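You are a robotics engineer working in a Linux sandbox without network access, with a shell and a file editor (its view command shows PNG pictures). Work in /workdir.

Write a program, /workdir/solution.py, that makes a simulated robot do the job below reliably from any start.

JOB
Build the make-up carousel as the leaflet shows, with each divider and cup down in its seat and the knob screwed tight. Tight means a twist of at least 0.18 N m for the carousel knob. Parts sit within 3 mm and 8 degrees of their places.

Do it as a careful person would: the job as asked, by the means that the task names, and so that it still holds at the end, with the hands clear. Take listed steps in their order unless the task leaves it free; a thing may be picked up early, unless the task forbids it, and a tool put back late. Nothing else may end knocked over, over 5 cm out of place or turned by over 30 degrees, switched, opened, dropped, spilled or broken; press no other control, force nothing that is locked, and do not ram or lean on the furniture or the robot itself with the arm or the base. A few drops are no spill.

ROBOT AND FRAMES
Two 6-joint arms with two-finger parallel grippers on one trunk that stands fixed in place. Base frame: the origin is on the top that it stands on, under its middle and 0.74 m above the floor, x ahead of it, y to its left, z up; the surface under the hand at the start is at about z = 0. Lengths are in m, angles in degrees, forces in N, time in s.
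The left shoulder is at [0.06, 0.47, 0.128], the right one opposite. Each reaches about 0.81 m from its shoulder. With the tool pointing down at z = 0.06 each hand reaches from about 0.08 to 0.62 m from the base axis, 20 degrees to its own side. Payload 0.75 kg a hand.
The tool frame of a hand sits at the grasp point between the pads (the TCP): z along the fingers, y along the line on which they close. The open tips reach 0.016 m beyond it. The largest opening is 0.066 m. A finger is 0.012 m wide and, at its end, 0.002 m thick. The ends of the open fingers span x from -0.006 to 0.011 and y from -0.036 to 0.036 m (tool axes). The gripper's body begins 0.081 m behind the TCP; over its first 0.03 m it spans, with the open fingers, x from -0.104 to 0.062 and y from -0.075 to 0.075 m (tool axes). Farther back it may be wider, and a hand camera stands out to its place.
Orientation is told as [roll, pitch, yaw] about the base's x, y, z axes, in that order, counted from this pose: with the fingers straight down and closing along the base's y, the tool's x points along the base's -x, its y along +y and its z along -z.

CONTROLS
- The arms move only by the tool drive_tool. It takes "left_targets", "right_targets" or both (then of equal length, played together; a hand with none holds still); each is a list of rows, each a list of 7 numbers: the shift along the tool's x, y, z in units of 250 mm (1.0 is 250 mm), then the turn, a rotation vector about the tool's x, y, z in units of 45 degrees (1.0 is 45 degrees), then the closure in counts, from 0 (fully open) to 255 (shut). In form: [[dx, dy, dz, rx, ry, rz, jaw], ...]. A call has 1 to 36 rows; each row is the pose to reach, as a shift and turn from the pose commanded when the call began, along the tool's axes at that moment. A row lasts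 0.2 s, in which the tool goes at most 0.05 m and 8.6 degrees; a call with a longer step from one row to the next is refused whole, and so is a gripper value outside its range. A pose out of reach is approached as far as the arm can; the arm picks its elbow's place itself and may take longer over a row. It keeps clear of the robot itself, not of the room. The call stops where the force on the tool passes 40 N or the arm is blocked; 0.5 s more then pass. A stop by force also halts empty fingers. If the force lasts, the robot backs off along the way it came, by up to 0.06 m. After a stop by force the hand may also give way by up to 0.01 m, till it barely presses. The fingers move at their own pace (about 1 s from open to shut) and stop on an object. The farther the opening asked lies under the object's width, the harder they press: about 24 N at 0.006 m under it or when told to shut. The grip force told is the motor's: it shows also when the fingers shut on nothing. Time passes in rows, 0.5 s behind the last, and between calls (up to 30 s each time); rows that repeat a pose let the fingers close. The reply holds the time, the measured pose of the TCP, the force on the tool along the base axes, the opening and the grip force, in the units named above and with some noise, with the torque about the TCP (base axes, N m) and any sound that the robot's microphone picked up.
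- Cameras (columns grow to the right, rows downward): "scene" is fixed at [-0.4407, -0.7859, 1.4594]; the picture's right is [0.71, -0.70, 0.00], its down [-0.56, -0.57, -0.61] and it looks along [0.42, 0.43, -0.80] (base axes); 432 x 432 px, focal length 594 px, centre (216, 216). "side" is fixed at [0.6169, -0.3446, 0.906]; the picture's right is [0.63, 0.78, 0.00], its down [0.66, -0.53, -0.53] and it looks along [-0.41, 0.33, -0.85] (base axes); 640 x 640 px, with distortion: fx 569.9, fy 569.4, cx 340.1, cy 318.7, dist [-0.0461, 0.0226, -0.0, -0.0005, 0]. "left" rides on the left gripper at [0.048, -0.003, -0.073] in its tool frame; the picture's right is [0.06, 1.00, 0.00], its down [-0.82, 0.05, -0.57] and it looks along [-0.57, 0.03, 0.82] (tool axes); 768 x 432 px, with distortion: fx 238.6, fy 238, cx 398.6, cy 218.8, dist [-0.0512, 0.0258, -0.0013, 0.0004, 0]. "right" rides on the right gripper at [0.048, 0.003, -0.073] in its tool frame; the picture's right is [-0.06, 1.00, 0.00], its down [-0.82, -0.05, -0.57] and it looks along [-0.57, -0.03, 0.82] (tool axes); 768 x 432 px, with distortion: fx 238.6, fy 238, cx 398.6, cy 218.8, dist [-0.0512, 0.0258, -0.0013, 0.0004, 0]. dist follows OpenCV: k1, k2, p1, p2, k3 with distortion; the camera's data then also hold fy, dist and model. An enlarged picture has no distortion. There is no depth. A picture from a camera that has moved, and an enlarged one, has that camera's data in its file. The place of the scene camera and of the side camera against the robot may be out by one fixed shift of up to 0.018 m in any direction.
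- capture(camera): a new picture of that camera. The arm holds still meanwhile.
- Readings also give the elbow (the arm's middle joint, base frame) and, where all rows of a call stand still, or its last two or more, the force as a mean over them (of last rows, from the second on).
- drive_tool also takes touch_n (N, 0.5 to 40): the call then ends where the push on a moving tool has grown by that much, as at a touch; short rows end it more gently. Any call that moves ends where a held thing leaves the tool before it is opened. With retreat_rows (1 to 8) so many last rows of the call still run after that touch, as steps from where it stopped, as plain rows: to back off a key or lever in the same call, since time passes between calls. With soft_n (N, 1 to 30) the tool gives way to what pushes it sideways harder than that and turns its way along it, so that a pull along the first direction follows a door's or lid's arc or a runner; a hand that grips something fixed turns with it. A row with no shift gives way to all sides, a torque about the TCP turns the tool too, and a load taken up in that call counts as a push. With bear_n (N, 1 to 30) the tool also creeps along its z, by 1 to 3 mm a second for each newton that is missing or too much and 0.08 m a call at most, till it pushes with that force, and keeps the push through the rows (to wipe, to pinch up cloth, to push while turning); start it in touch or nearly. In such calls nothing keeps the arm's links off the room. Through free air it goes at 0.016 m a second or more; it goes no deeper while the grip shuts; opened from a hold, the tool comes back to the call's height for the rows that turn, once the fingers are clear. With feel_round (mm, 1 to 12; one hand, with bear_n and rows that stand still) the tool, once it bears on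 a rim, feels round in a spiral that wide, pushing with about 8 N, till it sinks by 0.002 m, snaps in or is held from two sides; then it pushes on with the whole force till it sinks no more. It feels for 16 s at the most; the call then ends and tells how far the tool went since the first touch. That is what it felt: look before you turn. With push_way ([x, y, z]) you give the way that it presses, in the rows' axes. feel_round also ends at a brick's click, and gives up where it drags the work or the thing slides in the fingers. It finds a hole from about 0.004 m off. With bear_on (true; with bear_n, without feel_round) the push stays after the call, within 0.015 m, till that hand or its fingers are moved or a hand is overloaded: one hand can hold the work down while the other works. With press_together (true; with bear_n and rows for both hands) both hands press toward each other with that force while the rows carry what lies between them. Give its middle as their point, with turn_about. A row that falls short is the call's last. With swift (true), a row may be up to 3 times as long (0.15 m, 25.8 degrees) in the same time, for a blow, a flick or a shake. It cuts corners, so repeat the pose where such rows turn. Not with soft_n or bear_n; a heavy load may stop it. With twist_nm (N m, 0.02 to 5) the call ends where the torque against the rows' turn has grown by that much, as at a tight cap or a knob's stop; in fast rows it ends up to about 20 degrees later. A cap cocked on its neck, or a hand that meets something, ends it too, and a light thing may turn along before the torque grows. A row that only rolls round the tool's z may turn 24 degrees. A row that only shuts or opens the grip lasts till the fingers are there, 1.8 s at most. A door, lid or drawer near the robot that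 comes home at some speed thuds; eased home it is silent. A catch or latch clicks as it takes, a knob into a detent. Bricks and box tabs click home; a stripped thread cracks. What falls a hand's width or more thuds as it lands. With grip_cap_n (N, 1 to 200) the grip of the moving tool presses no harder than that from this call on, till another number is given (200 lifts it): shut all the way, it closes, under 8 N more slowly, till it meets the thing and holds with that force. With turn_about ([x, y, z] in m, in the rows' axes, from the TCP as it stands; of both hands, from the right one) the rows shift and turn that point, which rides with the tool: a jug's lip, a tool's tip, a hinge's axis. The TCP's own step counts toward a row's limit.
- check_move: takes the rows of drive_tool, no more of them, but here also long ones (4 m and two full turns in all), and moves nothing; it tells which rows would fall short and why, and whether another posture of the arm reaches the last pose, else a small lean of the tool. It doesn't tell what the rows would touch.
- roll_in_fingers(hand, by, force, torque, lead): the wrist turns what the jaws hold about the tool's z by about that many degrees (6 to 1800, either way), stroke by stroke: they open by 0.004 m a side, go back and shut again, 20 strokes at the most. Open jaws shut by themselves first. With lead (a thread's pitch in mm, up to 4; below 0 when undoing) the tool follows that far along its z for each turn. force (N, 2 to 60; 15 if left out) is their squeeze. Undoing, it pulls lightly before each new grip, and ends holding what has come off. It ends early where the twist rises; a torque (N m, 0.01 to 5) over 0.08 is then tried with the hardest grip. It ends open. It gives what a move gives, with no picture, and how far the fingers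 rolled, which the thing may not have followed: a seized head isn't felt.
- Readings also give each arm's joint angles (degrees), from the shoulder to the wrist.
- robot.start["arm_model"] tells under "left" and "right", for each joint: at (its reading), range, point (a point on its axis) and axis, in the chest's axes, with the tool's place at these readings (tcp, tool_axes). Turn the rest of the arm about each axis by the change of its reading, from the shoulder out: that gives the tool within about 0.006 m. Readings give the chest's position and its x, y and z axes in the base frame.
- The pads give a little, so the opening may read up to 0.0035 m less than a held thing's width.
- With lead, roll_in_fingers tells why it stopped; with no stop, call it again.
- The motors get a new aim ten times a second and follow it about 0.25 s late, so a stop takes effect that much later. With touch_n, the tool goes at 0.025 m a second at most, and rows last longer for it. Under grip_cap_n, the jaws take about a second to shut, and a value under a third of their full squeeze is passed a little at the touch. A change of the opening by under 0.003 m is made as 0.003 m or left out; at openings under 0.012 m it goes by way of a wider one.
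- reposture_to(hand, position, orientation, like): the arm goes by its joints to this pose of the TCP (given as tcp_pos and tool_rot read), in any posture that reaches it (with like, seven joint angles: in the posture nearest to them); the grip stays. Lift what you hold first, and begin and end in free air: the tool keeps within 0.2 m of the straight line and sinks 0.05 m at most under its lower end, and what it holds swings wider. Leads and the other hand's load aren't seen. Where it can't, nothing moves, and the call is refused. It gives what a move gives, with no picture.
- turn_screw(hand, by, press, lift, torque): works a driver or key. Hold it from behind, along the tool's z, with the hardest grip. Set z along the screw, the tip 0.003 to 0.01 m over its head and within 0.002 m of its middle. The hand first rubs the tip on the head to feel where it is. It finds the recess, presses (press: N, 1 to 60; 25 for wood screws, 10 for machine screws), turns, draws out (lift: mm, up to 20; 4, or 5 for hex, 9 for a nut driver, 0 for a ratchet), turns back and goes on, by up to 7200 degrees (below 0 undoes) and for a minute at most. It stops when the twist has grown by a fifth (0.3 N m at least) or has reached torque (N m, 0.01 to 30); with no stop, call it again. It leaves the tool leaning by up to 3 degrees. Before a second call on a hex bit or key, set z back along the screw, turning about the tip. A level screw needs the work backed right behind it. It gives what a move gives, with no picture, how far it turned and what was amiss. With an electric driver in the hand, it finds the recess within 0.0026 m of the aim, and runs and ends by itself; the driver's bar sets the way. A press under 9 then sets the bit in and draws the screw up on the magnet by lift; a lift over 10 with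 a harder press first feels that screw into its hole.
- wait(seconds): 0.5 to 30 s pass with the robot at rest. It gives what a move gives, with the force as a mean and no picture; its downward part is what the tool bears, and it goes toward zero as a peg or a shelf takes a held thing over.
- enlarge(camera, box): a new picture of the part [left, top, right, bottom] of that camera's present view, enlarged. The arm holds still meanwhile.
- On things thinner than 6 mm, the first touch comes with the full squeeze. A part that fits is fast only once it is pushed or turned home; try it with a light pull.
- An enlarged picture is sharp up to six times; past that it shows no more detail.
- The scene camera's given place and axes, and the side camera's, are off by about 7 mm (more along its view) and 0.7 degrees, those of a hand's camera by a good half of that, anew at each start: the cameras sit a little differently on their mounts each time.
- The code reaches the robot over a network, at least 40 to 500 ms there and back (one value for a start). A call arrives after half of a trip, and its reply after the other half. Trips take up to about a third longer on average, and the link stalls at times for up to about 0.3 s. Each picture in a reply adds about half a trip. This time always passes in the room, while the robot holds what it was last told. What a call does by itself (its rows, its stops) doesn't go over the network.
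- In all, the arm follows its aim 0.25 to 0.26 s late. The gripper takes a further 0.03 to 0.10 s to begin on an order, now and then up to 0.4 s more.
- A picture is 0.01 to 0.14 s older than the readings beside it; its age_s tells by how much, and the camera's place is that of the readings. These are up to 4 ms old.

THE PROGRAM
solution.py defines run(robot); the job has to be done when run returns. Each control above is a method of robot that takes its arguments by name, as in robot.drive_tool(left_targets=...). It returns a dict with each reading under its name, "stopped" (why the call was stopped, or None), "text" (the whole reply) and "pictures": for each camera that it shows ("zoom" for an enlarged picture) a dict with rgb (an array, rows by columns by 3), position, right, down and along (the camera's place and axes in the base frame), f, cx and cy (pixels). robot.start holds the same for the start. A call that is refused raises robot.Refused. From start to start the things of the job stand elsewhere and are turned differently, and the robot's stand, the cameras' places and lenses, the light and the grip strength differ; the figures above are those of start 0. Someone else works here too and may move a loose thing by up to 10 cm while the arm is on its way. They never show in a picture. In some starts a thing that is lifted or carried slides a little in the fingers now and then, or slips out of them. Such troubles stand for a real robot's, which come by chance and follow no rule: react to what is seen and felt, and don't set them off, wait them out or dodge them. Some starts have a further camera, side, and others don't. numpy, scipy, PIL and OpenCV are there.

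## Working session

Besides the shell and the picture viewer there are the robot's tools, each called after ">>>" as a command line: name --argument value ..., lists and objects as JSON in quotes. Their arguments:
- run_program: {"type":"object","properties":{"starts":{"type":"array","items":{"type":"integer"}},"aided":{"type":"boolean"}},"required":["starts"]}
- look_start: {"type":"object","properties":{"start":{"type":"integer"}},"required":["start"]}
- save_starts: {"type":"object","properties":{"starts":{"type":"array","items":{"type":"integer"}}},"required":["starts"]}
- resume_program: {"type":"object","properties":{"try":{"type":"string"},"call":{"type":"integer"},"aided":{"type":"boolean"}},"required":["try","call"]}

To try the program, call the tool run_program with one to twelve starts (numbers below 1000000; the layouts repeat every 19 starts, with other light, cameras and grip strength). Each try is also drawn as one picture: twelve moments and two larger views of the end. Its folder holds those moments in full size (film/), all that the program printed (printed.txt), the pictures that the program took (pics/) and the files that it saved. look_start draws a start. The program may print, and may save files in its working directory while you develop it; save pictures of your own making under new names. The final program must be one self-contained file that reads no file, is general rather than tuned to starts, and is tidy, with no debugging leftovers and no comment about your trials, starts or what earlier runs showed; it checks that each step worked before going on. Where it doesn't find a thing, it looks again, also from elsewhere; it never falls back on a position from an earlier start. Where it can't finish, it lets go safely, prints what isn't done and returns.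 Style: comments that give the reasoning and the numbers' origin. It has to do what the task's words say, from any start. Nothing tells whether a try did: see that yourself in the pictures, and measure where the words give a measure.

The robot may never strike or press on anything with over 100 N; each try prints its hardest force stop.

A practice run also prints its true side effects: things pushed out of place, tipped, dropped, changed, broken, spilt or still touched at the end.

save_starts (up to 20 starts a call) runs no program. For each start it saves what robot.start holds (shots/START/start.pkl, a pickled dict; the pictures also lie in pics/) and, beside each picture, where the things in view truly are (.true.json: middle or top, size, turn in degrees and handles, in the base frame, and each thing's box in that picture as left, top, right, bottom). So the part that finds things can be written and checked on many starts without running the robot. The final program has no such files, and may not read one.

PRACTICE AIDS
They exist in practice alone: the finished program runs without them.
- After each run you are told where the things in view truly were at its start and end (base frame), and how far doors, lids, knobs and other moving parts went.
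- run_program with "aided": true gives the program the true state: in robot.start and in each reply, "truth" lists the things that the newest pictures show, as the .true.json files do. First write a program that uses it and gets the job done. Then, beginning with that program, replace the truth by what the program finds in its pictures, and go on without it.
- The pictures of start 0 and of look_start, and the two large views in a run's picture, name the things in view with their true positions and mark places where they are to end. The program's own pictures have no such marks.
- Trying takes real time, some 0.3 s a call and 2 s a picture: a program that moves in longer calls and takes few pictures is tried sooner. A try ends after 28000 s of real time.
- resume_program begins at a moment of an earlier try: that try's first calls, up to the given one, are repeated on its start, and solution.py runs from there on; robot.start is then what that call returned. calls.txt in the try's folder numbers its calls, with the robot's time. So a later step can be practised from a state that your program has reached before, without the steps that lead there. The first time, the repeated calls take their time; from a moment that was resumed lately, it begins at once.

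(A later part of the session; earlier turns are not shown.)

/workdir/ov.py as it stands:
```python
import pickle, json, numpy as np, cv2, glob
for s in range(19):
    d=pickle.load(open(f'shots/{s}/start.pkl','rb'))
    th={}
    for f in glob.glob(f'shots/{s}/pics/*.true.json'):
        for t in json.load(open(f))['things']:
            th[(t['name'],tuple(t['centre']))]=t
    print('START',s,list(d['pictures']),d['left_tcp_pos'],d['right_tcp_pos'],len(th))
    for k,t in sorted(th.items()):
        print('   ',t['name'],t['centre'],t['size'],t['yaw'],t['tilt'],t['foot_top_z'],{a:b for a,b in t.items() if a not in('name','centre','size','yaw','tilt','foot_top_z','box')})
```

```bash
cd /workdir; python3 ov.py | cut -c1-150 | tail -n +188
```

```text
START 11 ['scene', 'right', 'left', 'side'] [0.2945, 0.1947, 0.2796] [0.3343, -0.1112, 0.2134] 16
    brush cup [0.123, -0.339, 0.026] [0.032, 0.032, 0.046] 24.0 13 [-0.001, 0.052] {}
    brush cup [0.145, -0.093, 0.029] [0.032, 0.032, 0.046] -142.0 0 [0.006, 0.052] {}
    brush cup [0.171, -0.168, 0.029] [0.032, 0.032, 0.046] -87.0 0 [0.006, 0.052] {}
    brush cup [0.174, -0.236, 0.029] [0.032, 0.032, 0.046] -87.0 0 [0.006, 0.052] {}
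    carousel divider [0.191, 0.377, 0.035] [0.063, 0.004, 0.058] 1.0 0 [0.006, 0.064] {}
    carousel divider [0.192, 0.327, 0.035] [0.063, 0.004, 0.058] 1.0 0 [0.006, 0.064] {}
    carousel divider [0.193, 0.277, 0.035] [0.063, 0.004, 0.058] 1.0 0 [0.006, 0.064] {}
    carousel divider [0.194, 0.227, 0.035] [0.063, 0.004, 0.058] 1.0 0 [0.006, 0.064] {}
    carousel foot [0.226, 0.046, 0.026] [0.136, 0.136, 0.051] 89.0 0 [0.0, 0.051] {}
    carousel knob [0.365, -0.07, 0.022] [0.03, 0.03, 0.031] 50.0 0 [0.006, 0.037] {}
    carousel sleeve [0.242, -0.213, 0.023] [0.022, 0.022, 0.034] 97.0 0 [0.006, 0.04] {}
    carousel sleeve [0.293, -0.067, 0.023] [0.022, 0.022, 0.034] -102.0 0 [0.006, 0.04] {}
    cup tray [0.353, -0.246, 0.016] [0.148, 0.148, 0.02] -87.0 0 [0.006, 0.026] {}
    glide ring [0.16, 0.171, 0.011] [0.042, 0.042, 0.009] -61.0 0 [0.006, 0.015] {}
    ring dish [0.4, 0.049, 0.008] [0.056, 0.056, 0.016] 6.0 0 [0.0, 0.016] {}
    turntable tray [0.361, 0.243, 0.079] [0.17, 0.17, 0.146] -90.0 0 [0.006, 0.152] {}
START 12 ['scene', 'right', 'left', 'side'] [0.3297, 0.2564, 0.2632] [0.289, -0.0041, 0.2129] 16
    brush cup [0.1, -0.295, 0.023] [0.032, 0.032, 0.046] 44.0 0 [0.0, 0.046] {}
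    brush cup [0.2, -0.007, 0.026] [0.032, 0.032, 0.046] -178.0 16 [0.0, 0.053] {}
    brush cup [0.23, -0.132, 0.029] [0.032, 0.032, 0.046] -179.0 0 [0.006, 0.052] {}
    brush cup [0.252, -0.186, 0.029] [0.032, 0.032, 0.046] 28.0 0 [0.006, 0.052] {}
    carousel divider [0.239, 0.425, 0.035] [0.063, 0.004, 0.058] 2.0 0 [0.006, 0.064] {}
    carousel divider [0.24, 0.375, 0.035] [0.063, 0.004, 0.058] 2.0 0 [0.006, 0.064] {}
    carousel divider [0.242, 0.325, 0.035] [0.063, 0.004, 0.058] 2.0 0 [0.006, 0.064] {}
    carousel divider [0.243, 0.275, 0.035] [0.063, 0.004, 0.058] 2.0 0 [0.006, 0.064] {}
    carousel foot [0.335, 0.076, 0.026] [0.136, 0.136, 0.051] -74.0 0 [0.0, 0.051] {}
    carousel knob [0.459, 0.046, 0.016] [0.03, 0.03, 0.031] -56.0 0 [0.0, 0.031] {}
    carousel sleeve [0.302, -0.125, 0.023] [0.022, 0.022, 0.034] -90.0 0 [0.006, 0.04] {}
    carousel sleeve [0.317, -0.087, 0.023] [0.022, 0.022, 0.034] -111.0 0 [0.006, 0.04] {}
    cup tray [0.408, -0.207, 0.016] [0.148, 0.148, 0.02] -90.0 0 [0.006, 0.026] {}
    glide ring [0.199, 0.18, 0.01] [0.042, 0.042, 0.009] 95.0 15 [-0.002, 0.022] {}
    ring dish [0.458, -0.077, 0.014] [0.056, 0.056, 0.016] -126.0 0 [0.006, 0.022] {}
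    turntable tray [0.397, 0.319, 0.079] [0.17, 0.17, 0.146] -88.0 0 [0.006, 0.152] {}
START 13 ['scene', 'right', 'left', 'side'] [0.3361, 0.1047, 0.2135] [0.305, -0.1764, 0.2604] 16
    brush cup [0.146, -0.303, 0.023] [0.032, 0.032, 0.046] -45.0 0 [0.0, 0.046] {}
    brush cup [0.185, -0.108, 0.026] [0.032, 0.032, 0.046] 177.0 15 [-0.002, 0.054] {}
    brush cup [0.23, -0.221, 0.029] [0.032, 0.032, 0.046] -90.0 0 [0.006, 0.052] {}
    brush cup [0.262, -0.298, 0.029] [0.032, 0.032, 0.046] 86.0 0 [0.006, 0.052] {}
    carousel divider [0.242, 0.175, 0.035] [0.063, 0.004, 0.058] 0.0 0 [0.006, 0.064] {}
    carousel divider [0.242, 0.225, 0.035] [0.063, 0.004, 0.058] 0.0 0 [0.006, 0.064] {}
    carousel divider [0.242, 0.275, 0.035] [0.063, 0.004, 0.058] 0.0 0 [0.006, 0.064] {}
    carousel divider [0.242, 0.325, 0.035] [0.063, 0.004, 0.058] 0.0 0 [0.006, 0.064] {}
    carousel foot [0.376, -0.027, 0.026] [0.136, 0.136, 0.051] 0.0 0 [0.0, 0.051] {}
    carousel knob [0.362, -0.135, 0.022] [0.03, 0.03, 0.031] 147.0 0 [0.006, 0.037] {}
    carousel sleeve [0.276, -0.149, 0.023] [0.022, 0.022, 0.034] 54.0 0 [0.006, 0.04] {}
    carousel sleeve [0.294, -0.201, 0.023] [0.022, 0.022, 0.034] -171.0 0 [0.006, 0.04] {}
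    cup tray [0.408, -0.307, 0.016] [0.148, 0.148, 0.02] -90.0 0 [0.006, 0.026] {}
    glide ring [0.194, 0.094, 0.011] [0.042, 0.042, 0.009] -13.0 0 [0.006, 0.015] {}
    ring dish [0.438, -0.14, 0.014] [0.056, 0.056, 0.016] -1.0 0 [0.006, 0.022] {}
    turntable tray [0.397, 0.215, 0.079] [0.17, 0.17, 0.146] -90.0 0 [0.006, 0.152] {}
START 14 ['scene', 'right', 'left', 'side'] [0.3361, 0.1042, 0.2121] [0.3146, -0.1582, 0.2135] 16
    brush cup [0.149, -0.347, 0.023] [0.032, 0.032, 0.046] -114.0 0 [0.0, 0.046] {}
    brush cup [0.219, -0.276, 0.029] [0.032, 0.032, 0.046] 103.0 0 [0.006, 0.052] {}
    brush cup [0.23, -0.221, 0.029] [0.032, 0.032, 0.046] -90.0 0 [0.006, 0.052] {}
    brush cup [0.23, -0.153, 0.029] [0.032, 0.032, 0.046] -90.0 0 [0.006, 0.052] {}
    carousel divider [0.242, 0.175, 0.035] [0.063, 0.004, 0.058] 0.0 0 [0.006, 0.064] {}
    carousel divider [0.242, 0.225, 0.035] [0.063, 0.004, 0.058] 0.0 0 [0.006, 0.064] {}
    carousel divider [0.242, 0.275, 0.035] [0.063, 0.004, 0.058] 0.0 0 [0.006, 0.064] {}
    carousel divider [0.242, 0.325, 0.035] [0.063, 0.004, 0.058] 0.0 0 [0.006, 0.064] {}
    carousel foot [0.307, -0.032, 0.026] [0.136, 0.136, 0.051] -89.0 0 [0.0, 0.051] {}
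    carousel knob [0.476, -0.079, 0.016] [0.03, 0.03, 0.031] 134.0 0 [0.0, 0.031] {}
    carousel sleeve [0.27, -0.273, 0.023] [0.022, 0.022, 0.034] -32.0 0 [0.006, 0.04] {}
    carousel sleeve [0.302, -0.155, 0.023] [0.022, 0.022, 0.034] -90.0 0 [0.006, 0.04] {}
    cup tray [0.408, -0.307, 0.016] [0.148, 0.148, 0.02] -90.0 0 [0.006, 0.026] {}
    glide ring [0.364, 0.295, 0.011] [0.042, 0.042, 0.009] -37.0 0 [0.006, 0.015] {}
    ring dish [0.452, 0.01, 0.008] [0.056, 0.056, 0.016] 10.0 0 [0.0, 0.016] {}
    turntable tray [0.383, 0.16, 0.079] [0.17, 0.17, 0.146] 177.0 0 [0.006, 0.152] {}
START 15 ['scene', 'right', 'left', 'side'] [0.3411, 0.3855, 0.2622] [0.3514, -0.036, 0.2113] 16
    brush cup [0.194, -0.063, 0.029] [0.032, 0.032, 0.046] 93.0 0 [0.006, 0.052] {}
    brush cup [0.2, -0.188, 0.029] [0.032, 0.032, 0.046] -66.0 0 [0.006, 0.052] {}
    brush cup [0.23, -0.121, 0.029] [0.032, 0.032, 0.046] -90.0 0 [0.006, 0.052] {}
    brush cup [0.253, -0.184, 0.029] [0.032, 0.032, 0.046] -111.0 0 [0.006, 0.052] {}
    carousel divider [0.237, 0.421, 0.035] [0.063, 0.004, 0.058] 1.0 0 [0.006, 0.064] {}
    carousel divider [0.238, 0.321, 0.035] [0.063, 0.004, 0.058] 1.0 0 [0.006, 0.064] {}
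    carousel divider [0.238, 0.371, 0.035] [0.063, 0.004, 0.058] 1.0 0 [0.006, 0.064] {}
    carousel divider [0.239, 0.271, 0.035] [0.063, 0.004, 0.058] 1.0 0 [0.006, 0.064] {}
    carousel foot [0.32, 0.068, 0.026] [0.136, 0.136, 0.051] -90.0 0 [0.0, 0.051] {}
    carousel knob [0.422, 0.124, 0.016] [0.03, 0.03, 0.031] -12.0 0 [0.0, 0.031] {}
    carousel sleeve [0.275, -0.043, 0.023] [0.022, 0.022, 0.034] 66.0 0 [0.006, 0.04] {}
    carousel sleeve [0.305, -0.104, 0.023] [0.022, 0.022, 0.034] -154.0 0 [0.006, 0.04] {}
    cup tray [0.408, -0.207, 0.016] [0.148, 0.148, 0.02] -90.0 0 [0.006, 0.026] {}
    glide ring [0.224, 0.187, 0.011] [0.042, 0.042, 0.009] 0.0 0 [0.006, 0.015] {}
    ring dish [0.448, -0.021, 0.014] [0.056, 0.056, 0.016] 71.0 0 [0.006, 0.022] {}
    turntable tray [0.406, 0.28, 0.079] [0.17, 0.17, 0.146] -85.0 0 [0.006, 0.152] {}
START 16 ['scene', 'right', 'left', 'side'] [0.3195, 0.1512, 0.2746] [0.3276, -0.1308, 0.26] 16
    brush cup [0.181, -0.37, 0.027] [0.032, 0.032, 0.046] 97.0 20 [-0.001, 0.054] {}
    brush cup [0.181, -0.149, 0.027] [0.032, 0.032, 0.046] -79.0 20 [-0.001, 0.055] {}
    brush cup [0.23, -0.289, 0.029] [0.032, 0.032, 0.046] -90.0 0 [0.006, 0.052] {}
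    brush cup [0.281, -0.202, 0.029] [0.032, 0.032, 0.046] 13.0 0 [0.006, 0.052] {}
    carousel divider [0.238, 0.174, 0.035] [0.063, 0.004, 0.058] 0.0 0 [0.006, 0.064] {}
    carousel divider [0.238, 0.224, 0.035] [0.063, 0.004, 0.058] 0.0 0 [0.006, 0.064] {}
    carousel divider [0.238, 0.274, 0.035] [0.063, 0.004, 0.058] 0.0 0 [0.006, 0.064] {}
    carousel divider [0.239, 0.324, 0.035] [0.063, 0.004, 0.058] 0.0 0 [0.006, 0.064] {}
    carousel foot [0.294, -0.012, 0.026] [0.136, 0.136, 0.051] -88.0 0 [0.0, 0.051] {}
    carousel knob [0.423, -0.06, 0.016] [0.03, 0.03, 0.031] -142.0 0 [0.0, 0.031] {}
    carousel sleeve [0.283, -0.309, 0.023] [0.022, 0.022, 0.034] -65.0 0 [0.006, 0.04] {}
    carousel sleeve [0.334, -0.141, 0.023] [0.022, 0.022, 0.034] -118.0 0 [0.006, 0.04] {}
    cup tray [0.408, -0.307, 0.016] [0.148, 0.148, 0.02] -90.0 0 [0.006, 0.026] {}
    glide ring [0.198, 0.108, 0.011] [0.042, 0.042, 0.009] -85.0 0 [0.006, 0.015] {}
    ring dish [0.459, -0.182, 0.014] [0.056, 0.056, 0.016] -37.0 0 [0.006, 0.022] {}
    turntable tray [0.393, 0.213, 0.079] [0.17, 0.17, 0.146] -90.0 0 [0.006, 0.152] {}
START 17 ['scene', 'right', 'left', 'side'] [0.3018, 0.184, 0.293] [0.3297, -0.1242, 0.2131] 16
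    brush cup [0.154, -0.338, 0.029] [0.032, 0.032, 0.046] 106.0 0 [0.006, 0.052] {}
    brush cup [0.166, -0.08, 0.029] [0.032, 0.032, 0.046] 160.0 0 [0.006, 0.052] {}
    brush cup [0.18, -0.171, 0.029] [0.032, 0.032, 0.046] -90.0 0 [0.006, 0.052] {}
    brush cup [0.198, -0.256, 0.029] [0.032, 0.032, 0.046] -74.0 0 [0.006, 0.052] {}
    carousel divider [0.192, 0.225, 0.035] [0.063, 0.004, 0.058] 0.0 0 [0.006, 0.064] {}
    carousel divider [0.192, 0.275, 0.035] [0.063, 0.004, 0.058] 0.0 0 [0.006, 0.064] {}
    carousel divider [0.192, 0.325, 0.035] [0.063, 0.004, 0.058] 0.0 0 [0.006, 0.064] {}
    carousel divider [0.192, 0.375, 0.035] [0.063, 0.004, 0.058] 0.0 0 [0.006, 0.064] {}
    carousel foot [0.277, 0.035, 0.026] [0.136, 0.136, 0.051] -92.0 0 [0.0, 0.051] {}
    carousel knob [0.36, -0.124, 0.022] [0.03, 0.03, 0.031] 89.0 0 [0.006, 0.037] {}
    carousel sleeve [0.243, -0.328, 0.023] [0.022, 0.022, 0.034] -30.0 0 [0.006, 0.04] {}
    carousel sleeve [0.3, -0.153, 0.023] [0.022, 0.022, 0.034] -18.0 0 [0.006, 0.04] {}
    cup tray [0.358, -0.257, 0.016] [0.148, 0.148, 0.02] -90.0 0 [0.006, 0.026] {}
    glide ring [0.226, 0.186, 0.011] [0.042, 0.042, 0.009] -95.0 0 [0.006, 0.015] {}
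    ring dish [0.392, 0.08, 0.008] [0.056, 0.056, 0.016] 93.0 0 [0.0, 0.016] {}
    turntable tray [0.359, 0.238, 0.079] [0.17, 0.17, 0.146] 174.0 0 [0.006, 0.152] {}
START 18 ['scene', 'right', 'left', 'side'] [0.3067, 0.1752, 0.2709] [0.3423, -0.0827, 0.2121] 16
    brush cup [0.128, -0.328, 0.026] [0.032, 0.032, 0.046] -63.0 15 [-0.002, 0.054] {}
    brush cup [0.163, -0.08, 0.029] [0.032, 0.032, 0.046] 25.0 0 [0.006, 0.052] {}
    brush cup [0.18, -0.171, 0.029] [0.032, 0.032, 0.046] -90.0 0 [0.006, 0.052] {}
    brush cup [0.192, -0.245, 0.029] [0.032, 0.032, 0.046] 171.0 0 [0.006, 0.052] {}
    carousel divider [0.185, 0.375, 0.035] [0.063, 0.004, 0.058] 3.0 0 [0.006, 0.064] {}
    carousel divider [0.187, 0.325, 0.035] [0.063, 0.004, 0.058] 3.0 0 [0.006, 0.064] {}
    carousel divider [0.19, 0.275, 0.035] [0.063, 0.004, 0.058] 3.0 0 [0.006, 0.064] {}
    carousel divider [0.193, 0.226, 0.035] [0.063, 0.004, 0.058] 3.0 0 [0.006, 0.064] {}
    carousel foot [0.274, 0.032, 0.026] [0.136, 0.136, 0.051] -90.0 0 [0.0, 0.051] {}
    carousel knob [0.414, 0.068, 0.016] [0.03, 0.03, 0.031] -119.0 0 [0.0, 0.031] {}
    carousel sleeve [0.239, -0.081, 0.023] [0.022, 0.022, 0.034] -81.0 0 [0.006, 0.04] {}
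    carousel sleeve [0.24, -0.254, 0.023] [0.022, 0.022, 0.034] 80.0 0 [0.006, 0.04] {}
    cup tray [0.358, -0.257, 0.016] [0.148, 0.148, 0.02] -90.0 0 [0.006, 0.026] {}
    glide ring [0.161, 0.165, 0.011] [0.042, 0.042, 0.009] -147.0 0 [0.006, 0.015] {}
    ring dish [0.352, -0.093, 0.014] [0.056, 0.056, 0.016] 169.0 0 [0.006, 0.022] {}
    turntable tray [0.345, 0.234, 0.079] [0.17, 0.17, 0.146] 82.0 0 [0.006, 0.152] {}
```

View /workdir/pics/scenes_a.png

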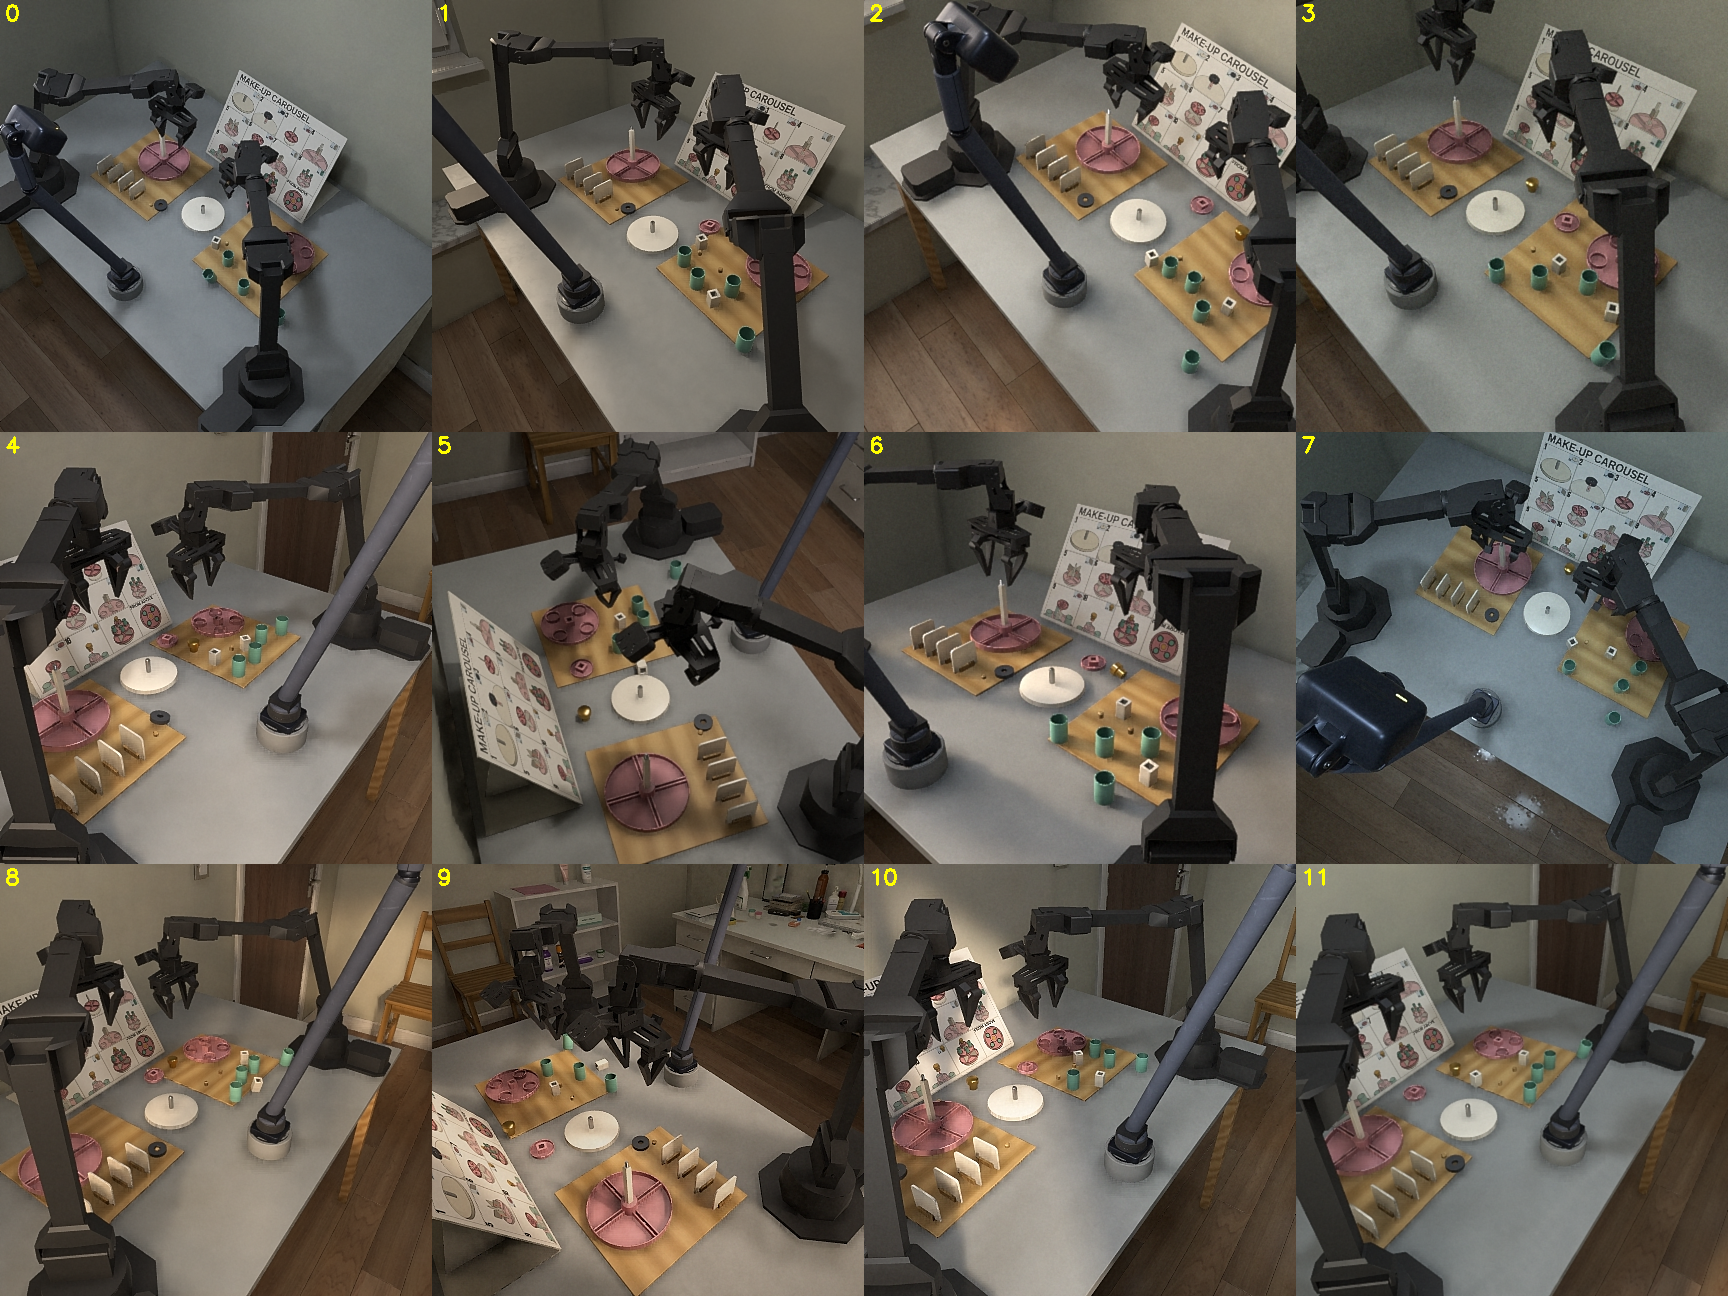

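View /workdir/pics/scenes_b.png

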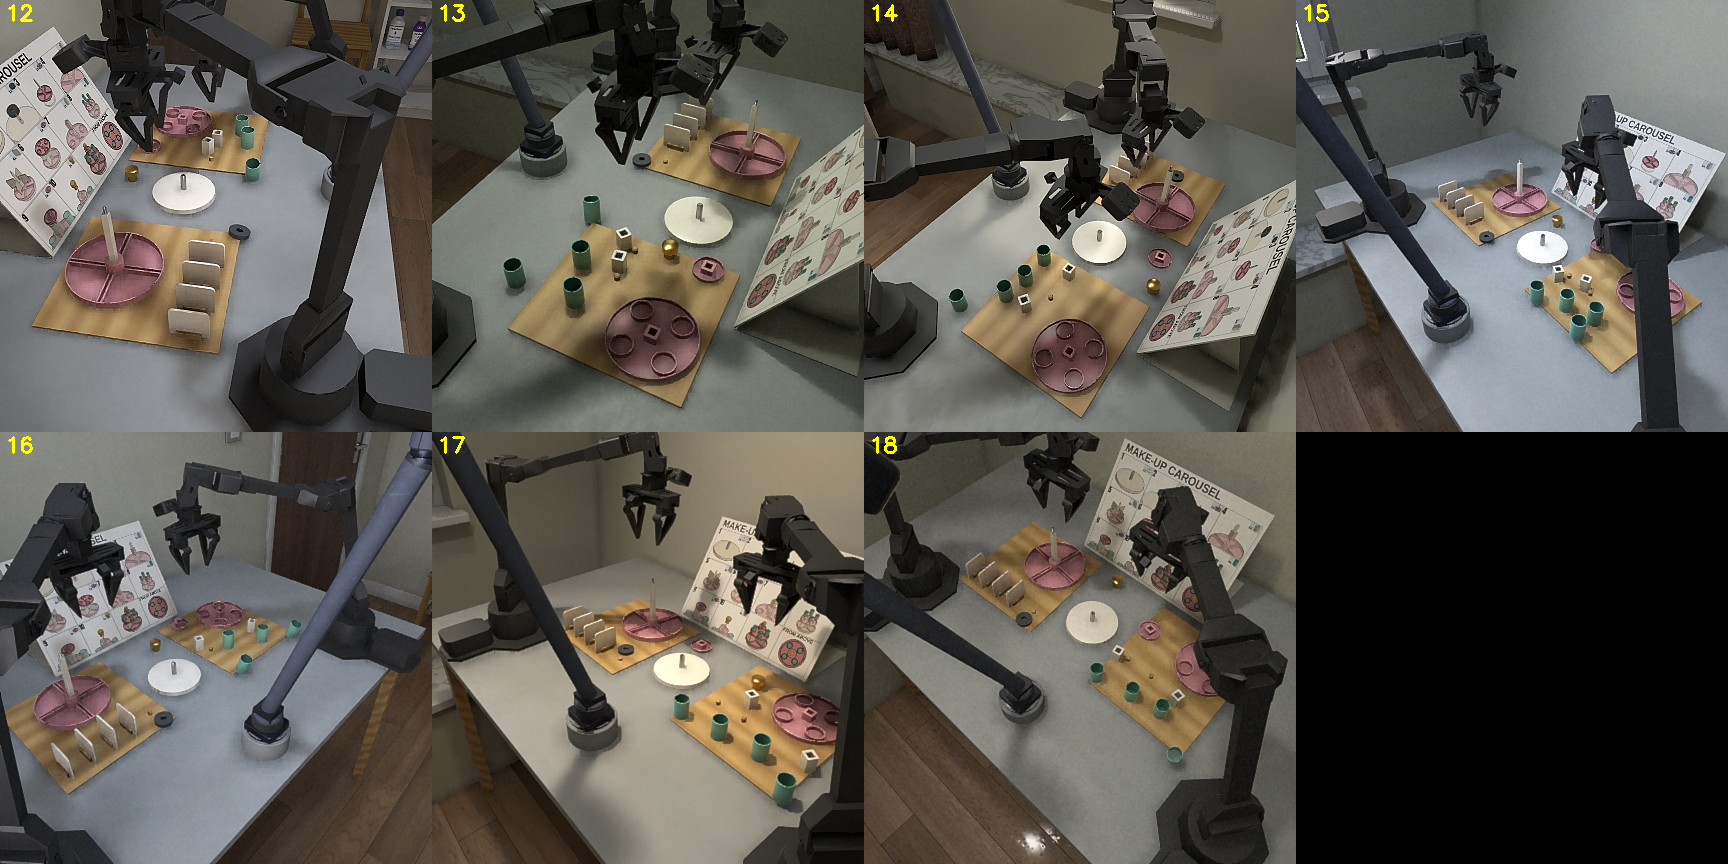

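```bash
cd /workdir; cat > solution.py <<'E'
import numpy as np, time, os, pickle
from scipy.spatial.transform import Rotation as Rot
R0=np.diag([-1.,1,-1])
def pose(r,h):
    return np.array(r[h+'_tcp_pos']), Rot.from_euler('xyz',r[h+'_tool_rot'],degrees=True).as_matrix()@R0
def run(robot):
    print(os.getcwd(), os.listdir('.'), dir(robot), os.cpu_count())
    r=robot.start
    t=time.time()
    r=robot.drive_tool(right_targets=[[0,0,0,0,0,0,0]])
    print(time.time()-t, r['text'], list(r['pictures']))
    # small steps along x, y, z
    for ax in range(3):
        for sgn,n in((1,8),(-1,12)):
            for i in range(n):
                row=[0]*7; row[ax]=sgn*0.001/0.25
                t=time.time()
                r=robot.drive_tool(right_targets=[row])
                print(ax,sgn,r['time'],r['right_tcp_pos'],r['right_tool_rot'],r['right_force'],r['right_joint angles'],list(r['pictures']),round(time.time()-t,2))
    r=robot.wait(seconds=2); print(r['text'])
    t=time.time(); r=robot.capture(camera='right'); print(time.time()-t,r['text'],list(r))
    t=time.time(); r=robot.check_move(right_targets=[[0,0,0.2,0,0,0,0]]); print(time.time()-t,r)
E
```

```text
(no output)
```

>>> run_program --starts '[0]'

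```text
start 0: the program ran to its end; ended at 79 s after 64 calls; force stops 0; side effects: none; picture: runs/003_start0/film.png
truly, at the start (base frame, m): carousel foot middle [0.33, 0.024, 0.026], turned -95.0 degrees; glide ring middle [0.259, 0.141, 0.011], turned -18.0 degrees; turntable tray middle [0.391, 0.27, 0.079], turned -87.0 degrees; carousel divider middle [0.231, 0.373, 0.035], turned 3.0 degrees; carousel divider middle [0.233, 0.324, 0.035], turned 3.0 degrees; carousel divider middle [0.235, 0.274, 0.035], turned 3.0 degrees; carousel divider middle [0.238, 0.224, 0.035], turned 3.0 degrees; carousel sleeve middle [0.275, -0.087, 0.023], turned -70.0 degrees; cup tray middle [0.408, -0.257, 0.016], turned -90.0 degrees; brush cup middle [0.181, -0.156, 0.027], turned 139.0 degrees; brush cup middle [0.258, -0.153, 0.029], turned -70.0 degrees; brush cup middle [0.221, -0.249, 0.029], turned 169.0 degrees; brush cup middle [0.225, -0.377, 0.023], turned 96.0 degrees; carousel sleeve middle [0.422, -0.15, 0.023], turned 131.0 degrees; ring dish middle [0.471, -0.064, 0.013], turned -179.0 degrees; carousel knob middle [0.482, 0.049, 0.016], turned 162.0 degrees
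truly, at the end (base frame, m): carousel foot middle [0.33, 0.024, 0.026], turned -95.0 degrees; glide ring middle [0.259, 0.141, 0.011], turned -18.0 degrees; turntable tray middle [0.391, 0.27, 0.079], turned -87.0 degrees; carousel divider middle [0.231, 0.373, 0.035], turned 3.0 degrees; carousel divider middle [0.233, 0.324, 0.035], turned 3.0 degrees; carousel divider middle [0.235, 0.274, 0.035], turned 3.0 degrees; carousel divider middle [0.238, 0.224, 0.035], turned 3.0 degrees; carousel sleeve middle [0.275, -0.087, 0.023], turned -70.0 degrees; cup tray middle [0.408, -0.257, 0.016], turned -90.0 degrees; brush cup middle [0.181, -0.156, 0.027], turned 139.0 degrees; brush cup middle [0.258, -0.153, 0.029], turned -70.0 degrees; brush cup middle [0.221, -0.249, 0.029], turned 169.0 degrees; brush cup middle [0.225, -0.377, 0.023], turned 96.0 degrees; carousel sleeve middle [0.422, -0.15, 0.023], turned 131.0 degrees; ring dish middle [0.471, -0.064, 0.013], turned -179.0 degrees; carousel knob middle [0.482, 0.049, 0.016], turned 162.0 degrees
7, -0.1292, 0.1998] [-1.5, 1.0, 0.3] [7.0, 8.9, 2.8] [51.4, 16.7, 0.0, 73.0, -0.2, 92.1, 51.0] [] 0.42
2 -1 61.1 [0.3337, -0.1292, 0.1996] [-1.5, 0.9, 0.3] [3.9, 4.3, -0.5] [51.4, 16.7, 0.0, 73.1, -0.2, 92.0, 51.0] [] 0.36
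2 -1 62.4 [0.3337, -0.1293, 0.1998] [-1.5, 0.9, 0.3] [2.3, 4.0, -0.6] [51.3, 16.7, 0.0, 73.1, -0.2, 92.0, 51.0] [] 0.44
2 -1 63.6 [0.3331, -0.1298, 0.2003] [-1.6, 1.0, 0.3] [2.2, 2.0, -2.2] [51.3, 16.6, 0.0, 73.1, -0.2, 92.2, 51.0] [] 0.37
2 -1 64.8 [0.3331, -0.1298, 0.2006] [-1.6, 1.0, 0.3] [3.8, 4.6, -1.1] [51.3, 16.6, 0.0, 73.1, -0.2, 92.2, 51.0] [] 0.35
2 -1 66.0 [0.3324, -0.1303, 0.2012] [-1.8, 1.1, 0.3] [-0.1, -0.9, -4.0] [51.3, 16.6, 0.0, 73.0, -0.2, 92.5, 51.0] [] 0.36
2 -1 67.2 [0.3323, -0.1306, 0.2024] [-1.8, 1.1, 0.3] [-1.3, -1.4, -4.0] [51.3, 16.6, 0.0, 72.8, -0.2, 92.8, 51.0] [] 0.45
2 -1 68.4 [0.3323, -0.1308, 0.2033] [-1.7, 1.1, 0.3] [1.9, 2.2, -2.3] [51.3, 16.5, 0.0, 72.6, -0.2, 92.9, 51.0] [] 0.56
2 -1 69.6 [0.3323, -0.1307, 0.2043] [-1.8, 1.2, 0.3] [-2.8, -0.7, -4.9] [51.3, 16.5, 0.0, 72.5, -0.2, 93.1, 51.0] [] 0.49
2 -1 70.8 [0.3323, -0.1309, 0.2053] [-1.8, 1.2, 0.3] [0.0, -0.8, -4.1] [51.3, 16.5, 0.0, 72.4, -0.2, 93.3, 50.9] [] 0.47
2 -1 72.0 [0.3323, -0.1309, 0.2067] [-1.7, 1.1, 0.3] [-0.8, -1.3, -3.3] [51.3, 16.5, 0.0, 72.1, -0.2, 93.5, 50.9] [] 0.45
2 -1 73.3 [0.3323, -0.1308, 0.2086] [-1.6, 1.1, 0.3] [-1.6, -2.5, -4.4] [51.3, 16.4, 0.0, 71.8, -0.2, 93.7, 50.9] [] 0.45
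2 -1 74.5 [0.3323, -0.1311, 0.2095] [-1.7, 1.1, 0.3] [-1.2, -1.4, -3.7] [51.3, 16.4, 0.0, 71.6, -0.2, 94.0, 50.9] [] 0.53
time: 77.6
left_tcp_pos: [0.3251, 0.1371, 0.2581]
left_tool_rot: [0.9, 0.6, -0.3]
left_force: [1.0, -0.9, 0.0]
left_mean force: [0.29, -0.18, 0.07]
left_moment: [-0.03, -0.01, 0.03]
left_finger_gap: 0.0661
left_gripper_force: 0.1
left_joint angles: [51.5, 14.9, 0.0, 64.5, 0.0, 101.7, 51.2]
left_elbow: [0.144, 0.3649, 0.4029]
right_tcp_pos: [0.3325, -0.1308, 0.211]
right_tool_rot: [-1.5, 1.0, 0.3]
right_force: [-1.0, -2.3, -3.2]
right_mean force: [-1.29, -1.48, -3.87]
right_moment: [0.14, -0.08, 0.02]
right_finger_gap: 0.0661
right_gripper_force: 0.0
right_joint angles: [51.3, 16.4, 0.0, 71.4, -0.2, 94.0, 50.9]
right_elbow: [0.1492, -0.3591, 0.3992]
chest position: [-0.0001, 0.0001, 0.128]
chest axes: [[1.0, 0.0, 0.0], [0.0, 1.0, 0.0], [0.0, 0.0, 1.0]]
0.9444334506988525 taken ['stopped', 'text', 'taken', 'pictures']
0.24899554252624512 {'stopped': None, 'text': 'every row is in reach', 'every row is in reach': '', 'pictures': {}}
```

```bash
cd /workdir; cat runs/003*/printed.txt; ls runs/003*/pics | wc -l
```

```text
/workdir/runs/003_start0 ['.link', 'solution.py', 'printed.txt', 'pics'] ['Refused', '__class__', '__delattr__', '__dict__', '__dir__', '__doc__', '__eq__', '__firstlineno__', '__format__', '__ge__', '__getattr__', '__getattribute__', '__getstate__', '__gt__', '__hash__', '__init__', '__init_subclass__', '__le__', '__lt__', '__module__', '__ne__', '__new__', '__reduce__', '__reduce_ex__', '__repr__', '__setattr__', '__sizeof__', '__static_attributes__', '__str__', '__subclasshook__', '__weakref__', '_answer', '_n', 'start'] 2
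0.35022735595703125 time: 1.0
left_tcp_pos: [0.3252, 0.137, 0.2582]
left_tool_rot: [0.7, 0.6, -0.3]
left_force: [-3.1, 2.0, -2.2]
left_mean force: [-2.44, 2.67, -2.24]
left_moment: [-0.13, -0.02, -0.01]
left_finger_gap: 0.0661
left_gripper_force: 0.1
left_joint angles: [51.4, 14.8, 0.0, 64.6, 0.1, 101.5, 51.2]
left_elbow: [0.144, 0.3649, 0.4029]
right_tcp_pos: [0.3292, -0.1267, 0.2129]
right_tool_rot: [-0.8, 0.5, 0.3]
right_force: [-1.6, -1.0, -1.1]
right_mean force: [-0.91, -1.27, -1.13]
right_moment: [0.19, -0.09, 0.03]
right_finger_gap: 0.0661
right_gripper_force: 0.0
right_joint angles: [52.0, 16.0, 0.0, 71.6, -0.1, 93.4, 51.6]
right_elbow: [0.1458, -0.36, 0.4]
right joints allow a turn about the tool's z of: [120.0, -220.0]
chest position: [-0.0001, 0.0001, 0.128]
chest axes: [[1.0, 0.0, 0.0], [0.0, 1.0, 0.0], [0.0, 0.0, 1.0]] []
0 1 2.2 [0.3291, -0.1267, 0.2129] [-0.8, 0.5, 0.4] [3.1, 2.4, 1.1] [52.0, 16.0, 0.0, 71.6, -0.1, 93.4, 51.6] [] 0.35
0 1 3.5 [0.3289, -0.1269, 0.2128] [-0.9, 0.6, 0.4] [0.1, 1.0, -0.5] [52.0, 16.0, 0.0, 71.7, -0.1, 93.4, 51.6] [] 0.35
0 1 4.7 [0.328, -0.1263, 0.2129] [-0.9, 0.6, 0.4] [3.1, 3.4, 1.9] [52.1, 16.0, 0.0, 71.7, -0.1, 93.5, 51.7] [] 0.35
0 1 6.0 [0.3263, -0.126, 0.2118] [-1.1, 0.7, 0.4] [5.6, 5.8, 3.2] [52.3, 15.9, 0.0, 71.9, -0.1, 93.4, 51.9] [] 0.35
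0 1 7.2 [0.3255, -0.1267, 0.2103] [-1.3, 0.9, 0.3] [5.6, 6.6, 2.8] [52.3, 15.9, 0.0, 72.2, -0.1, 93.4, 51.9] [] 0.45
0 1 8.4 [0.3251, -0.1272, 0.2083] [-1.4, 1.0, 0.3] [7.0, 7.9, 3.5] [52.3, 15.9, 0.0, 72.6, -0.1, 93.2, 52.0] [] 0.35
0 1 9.6 [0.3238, -0.127, 0.2076] [-1.5, 1.0, 0.3] [8.4, 9.0, 2.8] [52.5, 15.9, 0.0, 72.8, -0.1, 93.2, 52.1] [] 0.35
0 1 10.8 [0.3234, -0.1274, 0.2079] [-1.5, 1.0, 0.3] [7.4, 8.2, 3.2] [52.5, 15.7, 0.0, 72.9, -0.1, 93.2, 52.1] [] 0.36
0 -1 12.0 [0.3233, -0.1275, 0.2079] [-1.5, 1.0, 0.3] [5.1, 6.6, 1.5] [52.5, 15.7, 0.0, 73.0, -0.1, 93.2, 52.1] [] 0.36
0 -1 13.2 [0.3233, -0.1275, 0.2081] [-1.5, 1.0, 0.3] [2.8, 2.7, -1.3] [52.5, 15.7, 0.0, 73.0, -0.1, 93.2, 52.1] [] 0.39
0 -1 14.4 [0.3232, -0.1276, 0.2082] [-1.5, 1.0, 0.3] [0.7, 1.3, -1.6] [52.5, 15.7, 0.0, 73.0, -0.1, 93.2, 52.2] [] 0.31
0 -1 15.6 [0.3232, -0.1275, 0.2085] [-1.5, 1.0, 0.3] [0.3, 0.6, -1.9] [52.5, 15.7, 0.0, 72.9, -0.1, 93.2, 52.2] [] 0.31
0 -1 16.9 [0.3239, -0.1266, 0.2106] [-1.2, 0.8, 0.3] [-3.8, -4.8, -4.2] [52.5, 15.6, 0.0, 72.6, -0.1, 93.2, 52.1] [] 0.38
0 -1 18.1 [0.3249, -0.1265, 0.2118] [-1.0, 0.6, 0.4] [-5.5, -5.3, -4.2] [52.4, 15.6, 0.0, 72.3, -0.1, 93.3, 52.0] [] 0.35
0 -1 19.5 [0.325, -0.1264, 0.2121] [-1.0, 0.6, 0.4] [-3.9, -5.0, -3.5] [52.4, 15.7, 0.0, 72.2, -0.1, 93.3, 52.0] [] 0.46
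0 -1 20.7 [0.3269, -0.1272, 0.2139] [-0.9, 0.5, 0.4] [-6.1, -7.1, -4.0] [52.1, 15.7, 0.0, 71.9, -0.1, 93.5, 51.7] [] 0.33
0 -1 21.9 [0.3274, -0.1267, 0.2143] [-0.8, 0.4, 0.4] [-5.7, -7.4, -4.2] [52.1, 15.8, 0.0, 71.7, -0.1, 93.5, 51.7] [] 0.31
0 -1 23.1 [0.3287, -0.1264, 0.2147] [-0.8, 0.4, 0.4] [-5.6, -8.4, -3.7] [52.0, 15.9, 0.0, 71.4, -0.1, 93.7, 51.6] [] 0.31
0 -1 24.3 [0.3295, -0.1267, 0.2141] [-0.8, 0.5, 0.4] [-5.3, -7.3, -4.2] [51.9, 16.1, 0.0, 71.2, -0.1, 93.7, 51.5] [] 0.33
0 -1 25.5 [0.3296, -0.1266, 0.2142] [-0.8, 0.4, 0.4] [-5.4, -7.1, -3.5] [51.9, 16.1, 0.0, 71.2, -0.1, 93.7, 51.5] [] 0.44
1 1 26.8 [0.3303, -0.126, 0.2143] [-0.8, 0.4, 0.4] [-5.9, -7.4, -4.4] [51.9, 16.3, 0.0, 70.9, -0.1, 93.8, 51.5] [] 0.34
1 1 28.0 [0.3308, -0.1255, 0.2137] [-0.9, 0.5, 0.4] [-6.8, -7.1, -3.6] [51.9, 16.5, 0.0, 70.7, -0.1, 93.8, 51.5] [] 0.4
1 1 29.2 [0.3315, -0.1245, 0.2138] [-0.9, 0.5, 0.4] [-5.0, -8.0, -3.7] [51.9, 16.7, 0.0, 70.4, -0.1, 93.9, 51.5] [] 0.42
1 1 30.4 [0.332, -0.124, 0.2129] [-0.9, 0.5, 0.4] [-5.7, -7.3, -4.9] [51.9, 16.9, 0.0, 70.3, -0.1, 93.9, 51.5] [] 0.39
1 1 31.7 [0.3321, -0.1238, 0.2133] [-0.9, 0.5, 0.4] [-5.1, -8.0, -4.5] [51.9, 16.9, 0.0, 70.1, -0.1, 94.0, 51.5] [] 0.51
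1 1 32.9 [0.3328, -0.1229, 0.2134] [-0.8, 0.4, 0.4] [-5.4, -7.7, -4.3] [51.9, 17.1, 0.0, 69.8, -0.1, 94.0, 51.5] [] 0.38
1 1 34.1 [0.3334, -0.1217, 0.2135] [-0.8, 0.4, 0.4] [-5.3, -6.1, -3.9] [52.0, 17.4, 0.0, 69.4, -0.1, 94.2, 51.5] [] 0.4
1 1 35.3 [0.3323, -0.1206, 0.2139] [-0.8, 0.4, 0.4] [-5.9, -8.1, -4.0] [52.2, 17.5, 0.0, 69.2, -0.1, 94.3, 51.7] [] 0.35
1 -1 36.6 [0.3324, -0.1204, 0.214] [-0.8, 0.4, 0.4] [-5.6, -6.7, -4.1] [52.2, 17.5, 0.0, 69.2, -0.1, 94.3, 51.7] [] 0.34
1 -1 37.8 [0.3324, -0.1203, 0.2141] [-0.8, 0.4, 0.4] [-2.0, -3.2, -1.6] [52.2, 17.5, 0.0, 69.1, -0.1, 94.3, 51.7] [] 0.5
1 -1 39.0 [0.3324, -0.1203, 0.2141] [-0.8, 0.4, 0.4] [0.4, 0.7, 0.7] [52.2, 17.5, 0.0, 69.1, -0.1, 94.3, 51.7] [] 0.36
1 -1 40.2 [0.3324, -0.1204, 0.2141] [-0.8, 0.4, 0.4] [1.0, 1.2, 0.2] [52.2, 17.5, 0.0, 69.1, -0.1, 94.3, 51.7] [] 0.35
1 -1 41.4 [0.3325, -0.1209, 0.2135] [-0.9, 0.5, 0.4] [3.3, 5.3, 3.4] [52.1, 17.5, 0.0, 69.3, -0.2, 94.3, 51.7] [] 0.35
1 -1 42.6 [0.3326, -0.1211, 0.2133] [-1.0, 0.5, 0.4] [4.6, 5.5, 2.9] [52.1, 17.5, 0.0, 69.3, -0.2, 94.3, 51.6] [] 0.36
1 -1 43.9 [0.333, -0.123, 0.2111] [-1.2, 0.7, 0.4] [5.5, 6.6, 3.7] [51.9, 17.5, 0.0, 69.7, -0.2, 94.3, 51.4] [] 0.49
1 -1 45.1 [0.3329, -0.1241, 0.2091] [-1.4, 0.9, 0.4] [6.1, 8.0, 2.4] [51.8, 17.4, 0.0, 70.2, -0.2, 94.1, 51.4] [] 0.34
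1 -1 46.3 [0.3341, -0.1252, 0.2082] [-1.5, 0.9, 0.3] [6.5, 8.9, 3.8] [51.6, 17.4, 0.0, 70.4, -0.2, 94.0, 51.2] [] 0.32
1 -1 47.6 [0.334, -0.1261, 0.2069] [-1.6, 1.0, 0.3] [6.5, 9.8, 2.3] [51.6, 17.4, 0.0, 70.7, -0.2, 93.8, 51.2] [] 0.32
1 -1 48.8 [0.3336, -0.1266, 0.2065] [-1.6, 1.0, 0.3] [8.0, 10.8, 2.8] [51.6, 17.2, 0.0, 71.0, -0.2, 93.7, 51.2] [] 0.32
1 -1 50.0 [0.3334, -0.1273, 0.2063] [-1.6, 1.0, 0.3] [7.0, 8.6, 3.1] [51.5, 17.1, 0.0, 71.3, -0.2, 93.5, 51.1] [] 0.5
2 1 51.2 [0.3334, -0.1274, 0.2064] [-1.6, 1.0, 0.3] [5.8, 8.5, 3.9] [51.5, 17.0, 0.0, 71.3, -0.2, 93.5, 51.1] [] 0.43
2 1 52.5 [0.3335, -0.1274, 0.2059] [-1.5, 1.0, 0.3] [5.9, 9.1, 2.8] [51.5, 17.0, 0.0, 71.5, -0.2, 93.3, 51.1] [] 0.45
2 1 53.8 [0.333, -0.1281, 0.2047] [-1.6, 1.0, 0.3] [7.6, 8.9, 3.7] [51.5, 16.9, 0.0, 71.9, -0.2, 93.2, 51.1] [] 0.41
2 1 55.0 [0.333, -0.1283, 0.2034] [-1.6, 1.0, 0.3] [6.5, 8.6, 3.2] [51.5, 16.9, 0.0, 72.1, -0.2, 92.9, 51.1] [] 0.41
2 1 56.2 [0.3331, -0.1283, 0.2024] [-1.6, 1.0, 0.3] [6.4, 8.5, 3.1] [51.5, 16.8, 0.0, 72.4, -0.2, 92.7, 51.1] [] 0.49
2 1 57.4 [0.3328, -0.1285, 0.2015] [-1.6, 1.0, 0.3] [6.8, 8.8, 3.4] [51.5, 16.8, 0.0, 72.6, -0.2, 92.5, 51.1] [] 0.35
2 1 58.6 [0.3328, -0.1284, 0.2006] [-1.5, 1.0, 0.3] [6.7, 8.7, 2.6] [51.5, 16.8, 0.0, 72.8, -0.2, 92.3, 51.1] [] 0.37
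2 1 59.8 [0.3337, -0.1292, 0.1998] [-1.5, 1.0, 0.3] [7.0, 8.9, 2.8] [51.4, 16.7, 0.0, 73.0, -0.2, 92.1, 51.0] [] 0.42
2 -1 61.1 [0.3337, -0.1292, 0.1996] [-1.5, 0.9, 0.3] [3.9, 4.3, -0.5] [51.4, 16.7, 0.0, 73.1, -0.2, 92.0, 51.0] [] 0.36
2 -1 62.4 [0.3337, -0.1293, 0.1998] [-1.5, 0.9, 0.3] [2.3, 4.0, -0.6] [51.3, 16.7, 0.0, 73.1, -0.2, 92.0, 51.0] [] 0.44
2 -1 63.6 [0.3331, -0.1298, 0.2003] [-1.6, 1.0, 0.3] [2.2, 2.0, -2.2] [51.3, 16.6, 0.0, 73.1, -0.2, 92.2, 51.0] [] 0.37
2 -1 64.8 [0.3331, -0.1298, 0.2006] [-1.6, 1.0, 0.3] [3.8, 4.6, -1.1] [51.3, 16.6, 0.0, 73.1, -0.2, 92.2, 51.0] [] 0.35
2 -1 66.0 [0.3324, -0.1303, 0.2012] [-1.8, 1.1, 0.3] [-0.1, -0.9, -4.0] [51.3, 16.6, 0.0, 73.0, -0.2, 92.5, 51.0] [] 0.36
2 -1 67.2 [0.3323, -0.1306, 0.2024] [-1.8, 1.1, 0.3] [-1.3, -1.4, -4.0] [51.3, 16.6, 0.0, 72.8, -0.2, 92.8, 51.0] [] 0.45
2 -1 68.4 [0.3323, -0.1308, 0.2033] [-1.7, 1.1, 0.3] [1.9, 2.2, -2.3] [51.3, 16.5, 0.0, 72.6, -0.2, 92.9, 51.0] [] 0.56
2 -1 69.6 [0.3323, -0.1307, 0.2043] [-1.8, 1.2, 0.3] [-2.8, -0.7, -4.9] [51.3, 16.5, 0.0, 72.5, -0.2, 93.1, 51.0] [] 0.49
2 -1 70.8 [0.3323, -0.1309, 0.2053] [-1.8, 1.2, 0.3] [0.0, -0.8, -4.1] [51.3, 16.5, 0.0, 72.4, -0.2, 93.3, 50.9] [] 0.47
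2 -1 72.0 [0.3323, -0.1309, 0.2067] [-1.7, 1.1, 0.3] [-0.8, -1.3, -3.3] [51.3, 16.5, 0.0, 72.1, -0.2, 93.5, 50.9] [] 0.45
2 -1 73.3 [0.3323, -0.1308, 0.2086] [-1.6, 1.1, 0.3] [-1.6, -2.5, -4.4] [51.3, 16.4, 0.0, 71.8, -0.2, 93.7, 50.9] [] 0.45
2 -1 74.5 [0.3323, -0.1311, 0.2095] [-1.7, 1.1, 0.3] [-1.2, -1.4, -3.7] [51.3, 16.4, 0.0, 71.6, -0.2, 94.0, 50.9] [] 0.53
time: 77.6
left_tcp_pos: [0.3251, 0.1371, 0.2581]
left_tool_rot: [0.9, 0.6, -0.3]
left_force: [1.0, -0.9, 0.0]
left_mean force: [0.29, -0.18, 0.07]
left_moment: [-0.03, -0.01, 0.03]
left_finger_gap: 0.0661
left_gripper_force: 0.1
left_joint angles: [51.5, 14.9, 0.0, 64.5, 0.0, 101.7, 51.2]
left_elbow: [0.144, 0.3649, 0.4029]
right_tcp_pos: [0.3325, -0.1308, 0.211]
right_tool_rot: [-1.5, 1.0, 0.3]
right_force: [-1.0, -2.3, -3.2]
right_mean force: [-1.29, -1.48, -3.87]
right_moment: [0.14, -0.08, 0.02]
right_finger_gap: 0.0661
right_gripper_force: 0.0
right_joint angles: [51.3, 16.4, 0.0, 71.4, -0.2, 94.0, 50.9]
right_elbow: [0.1492, -0.3591, 0.3992]
chest position: [-0.0001, 0.0001, 0.128]
chest axes: [[1.0, 0.0, 0.0], [0.0, 1.0, 0.0], [0.0, 0.0, 1.0]]
0.9444334506988525 taken ['stopped', 'text', 'taken', 'pictures']
0.24899554252624512 {'stopped': None, 'text': 'every row is in reach', 'every row is in reach': '', 'pictures': {}}
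10
```

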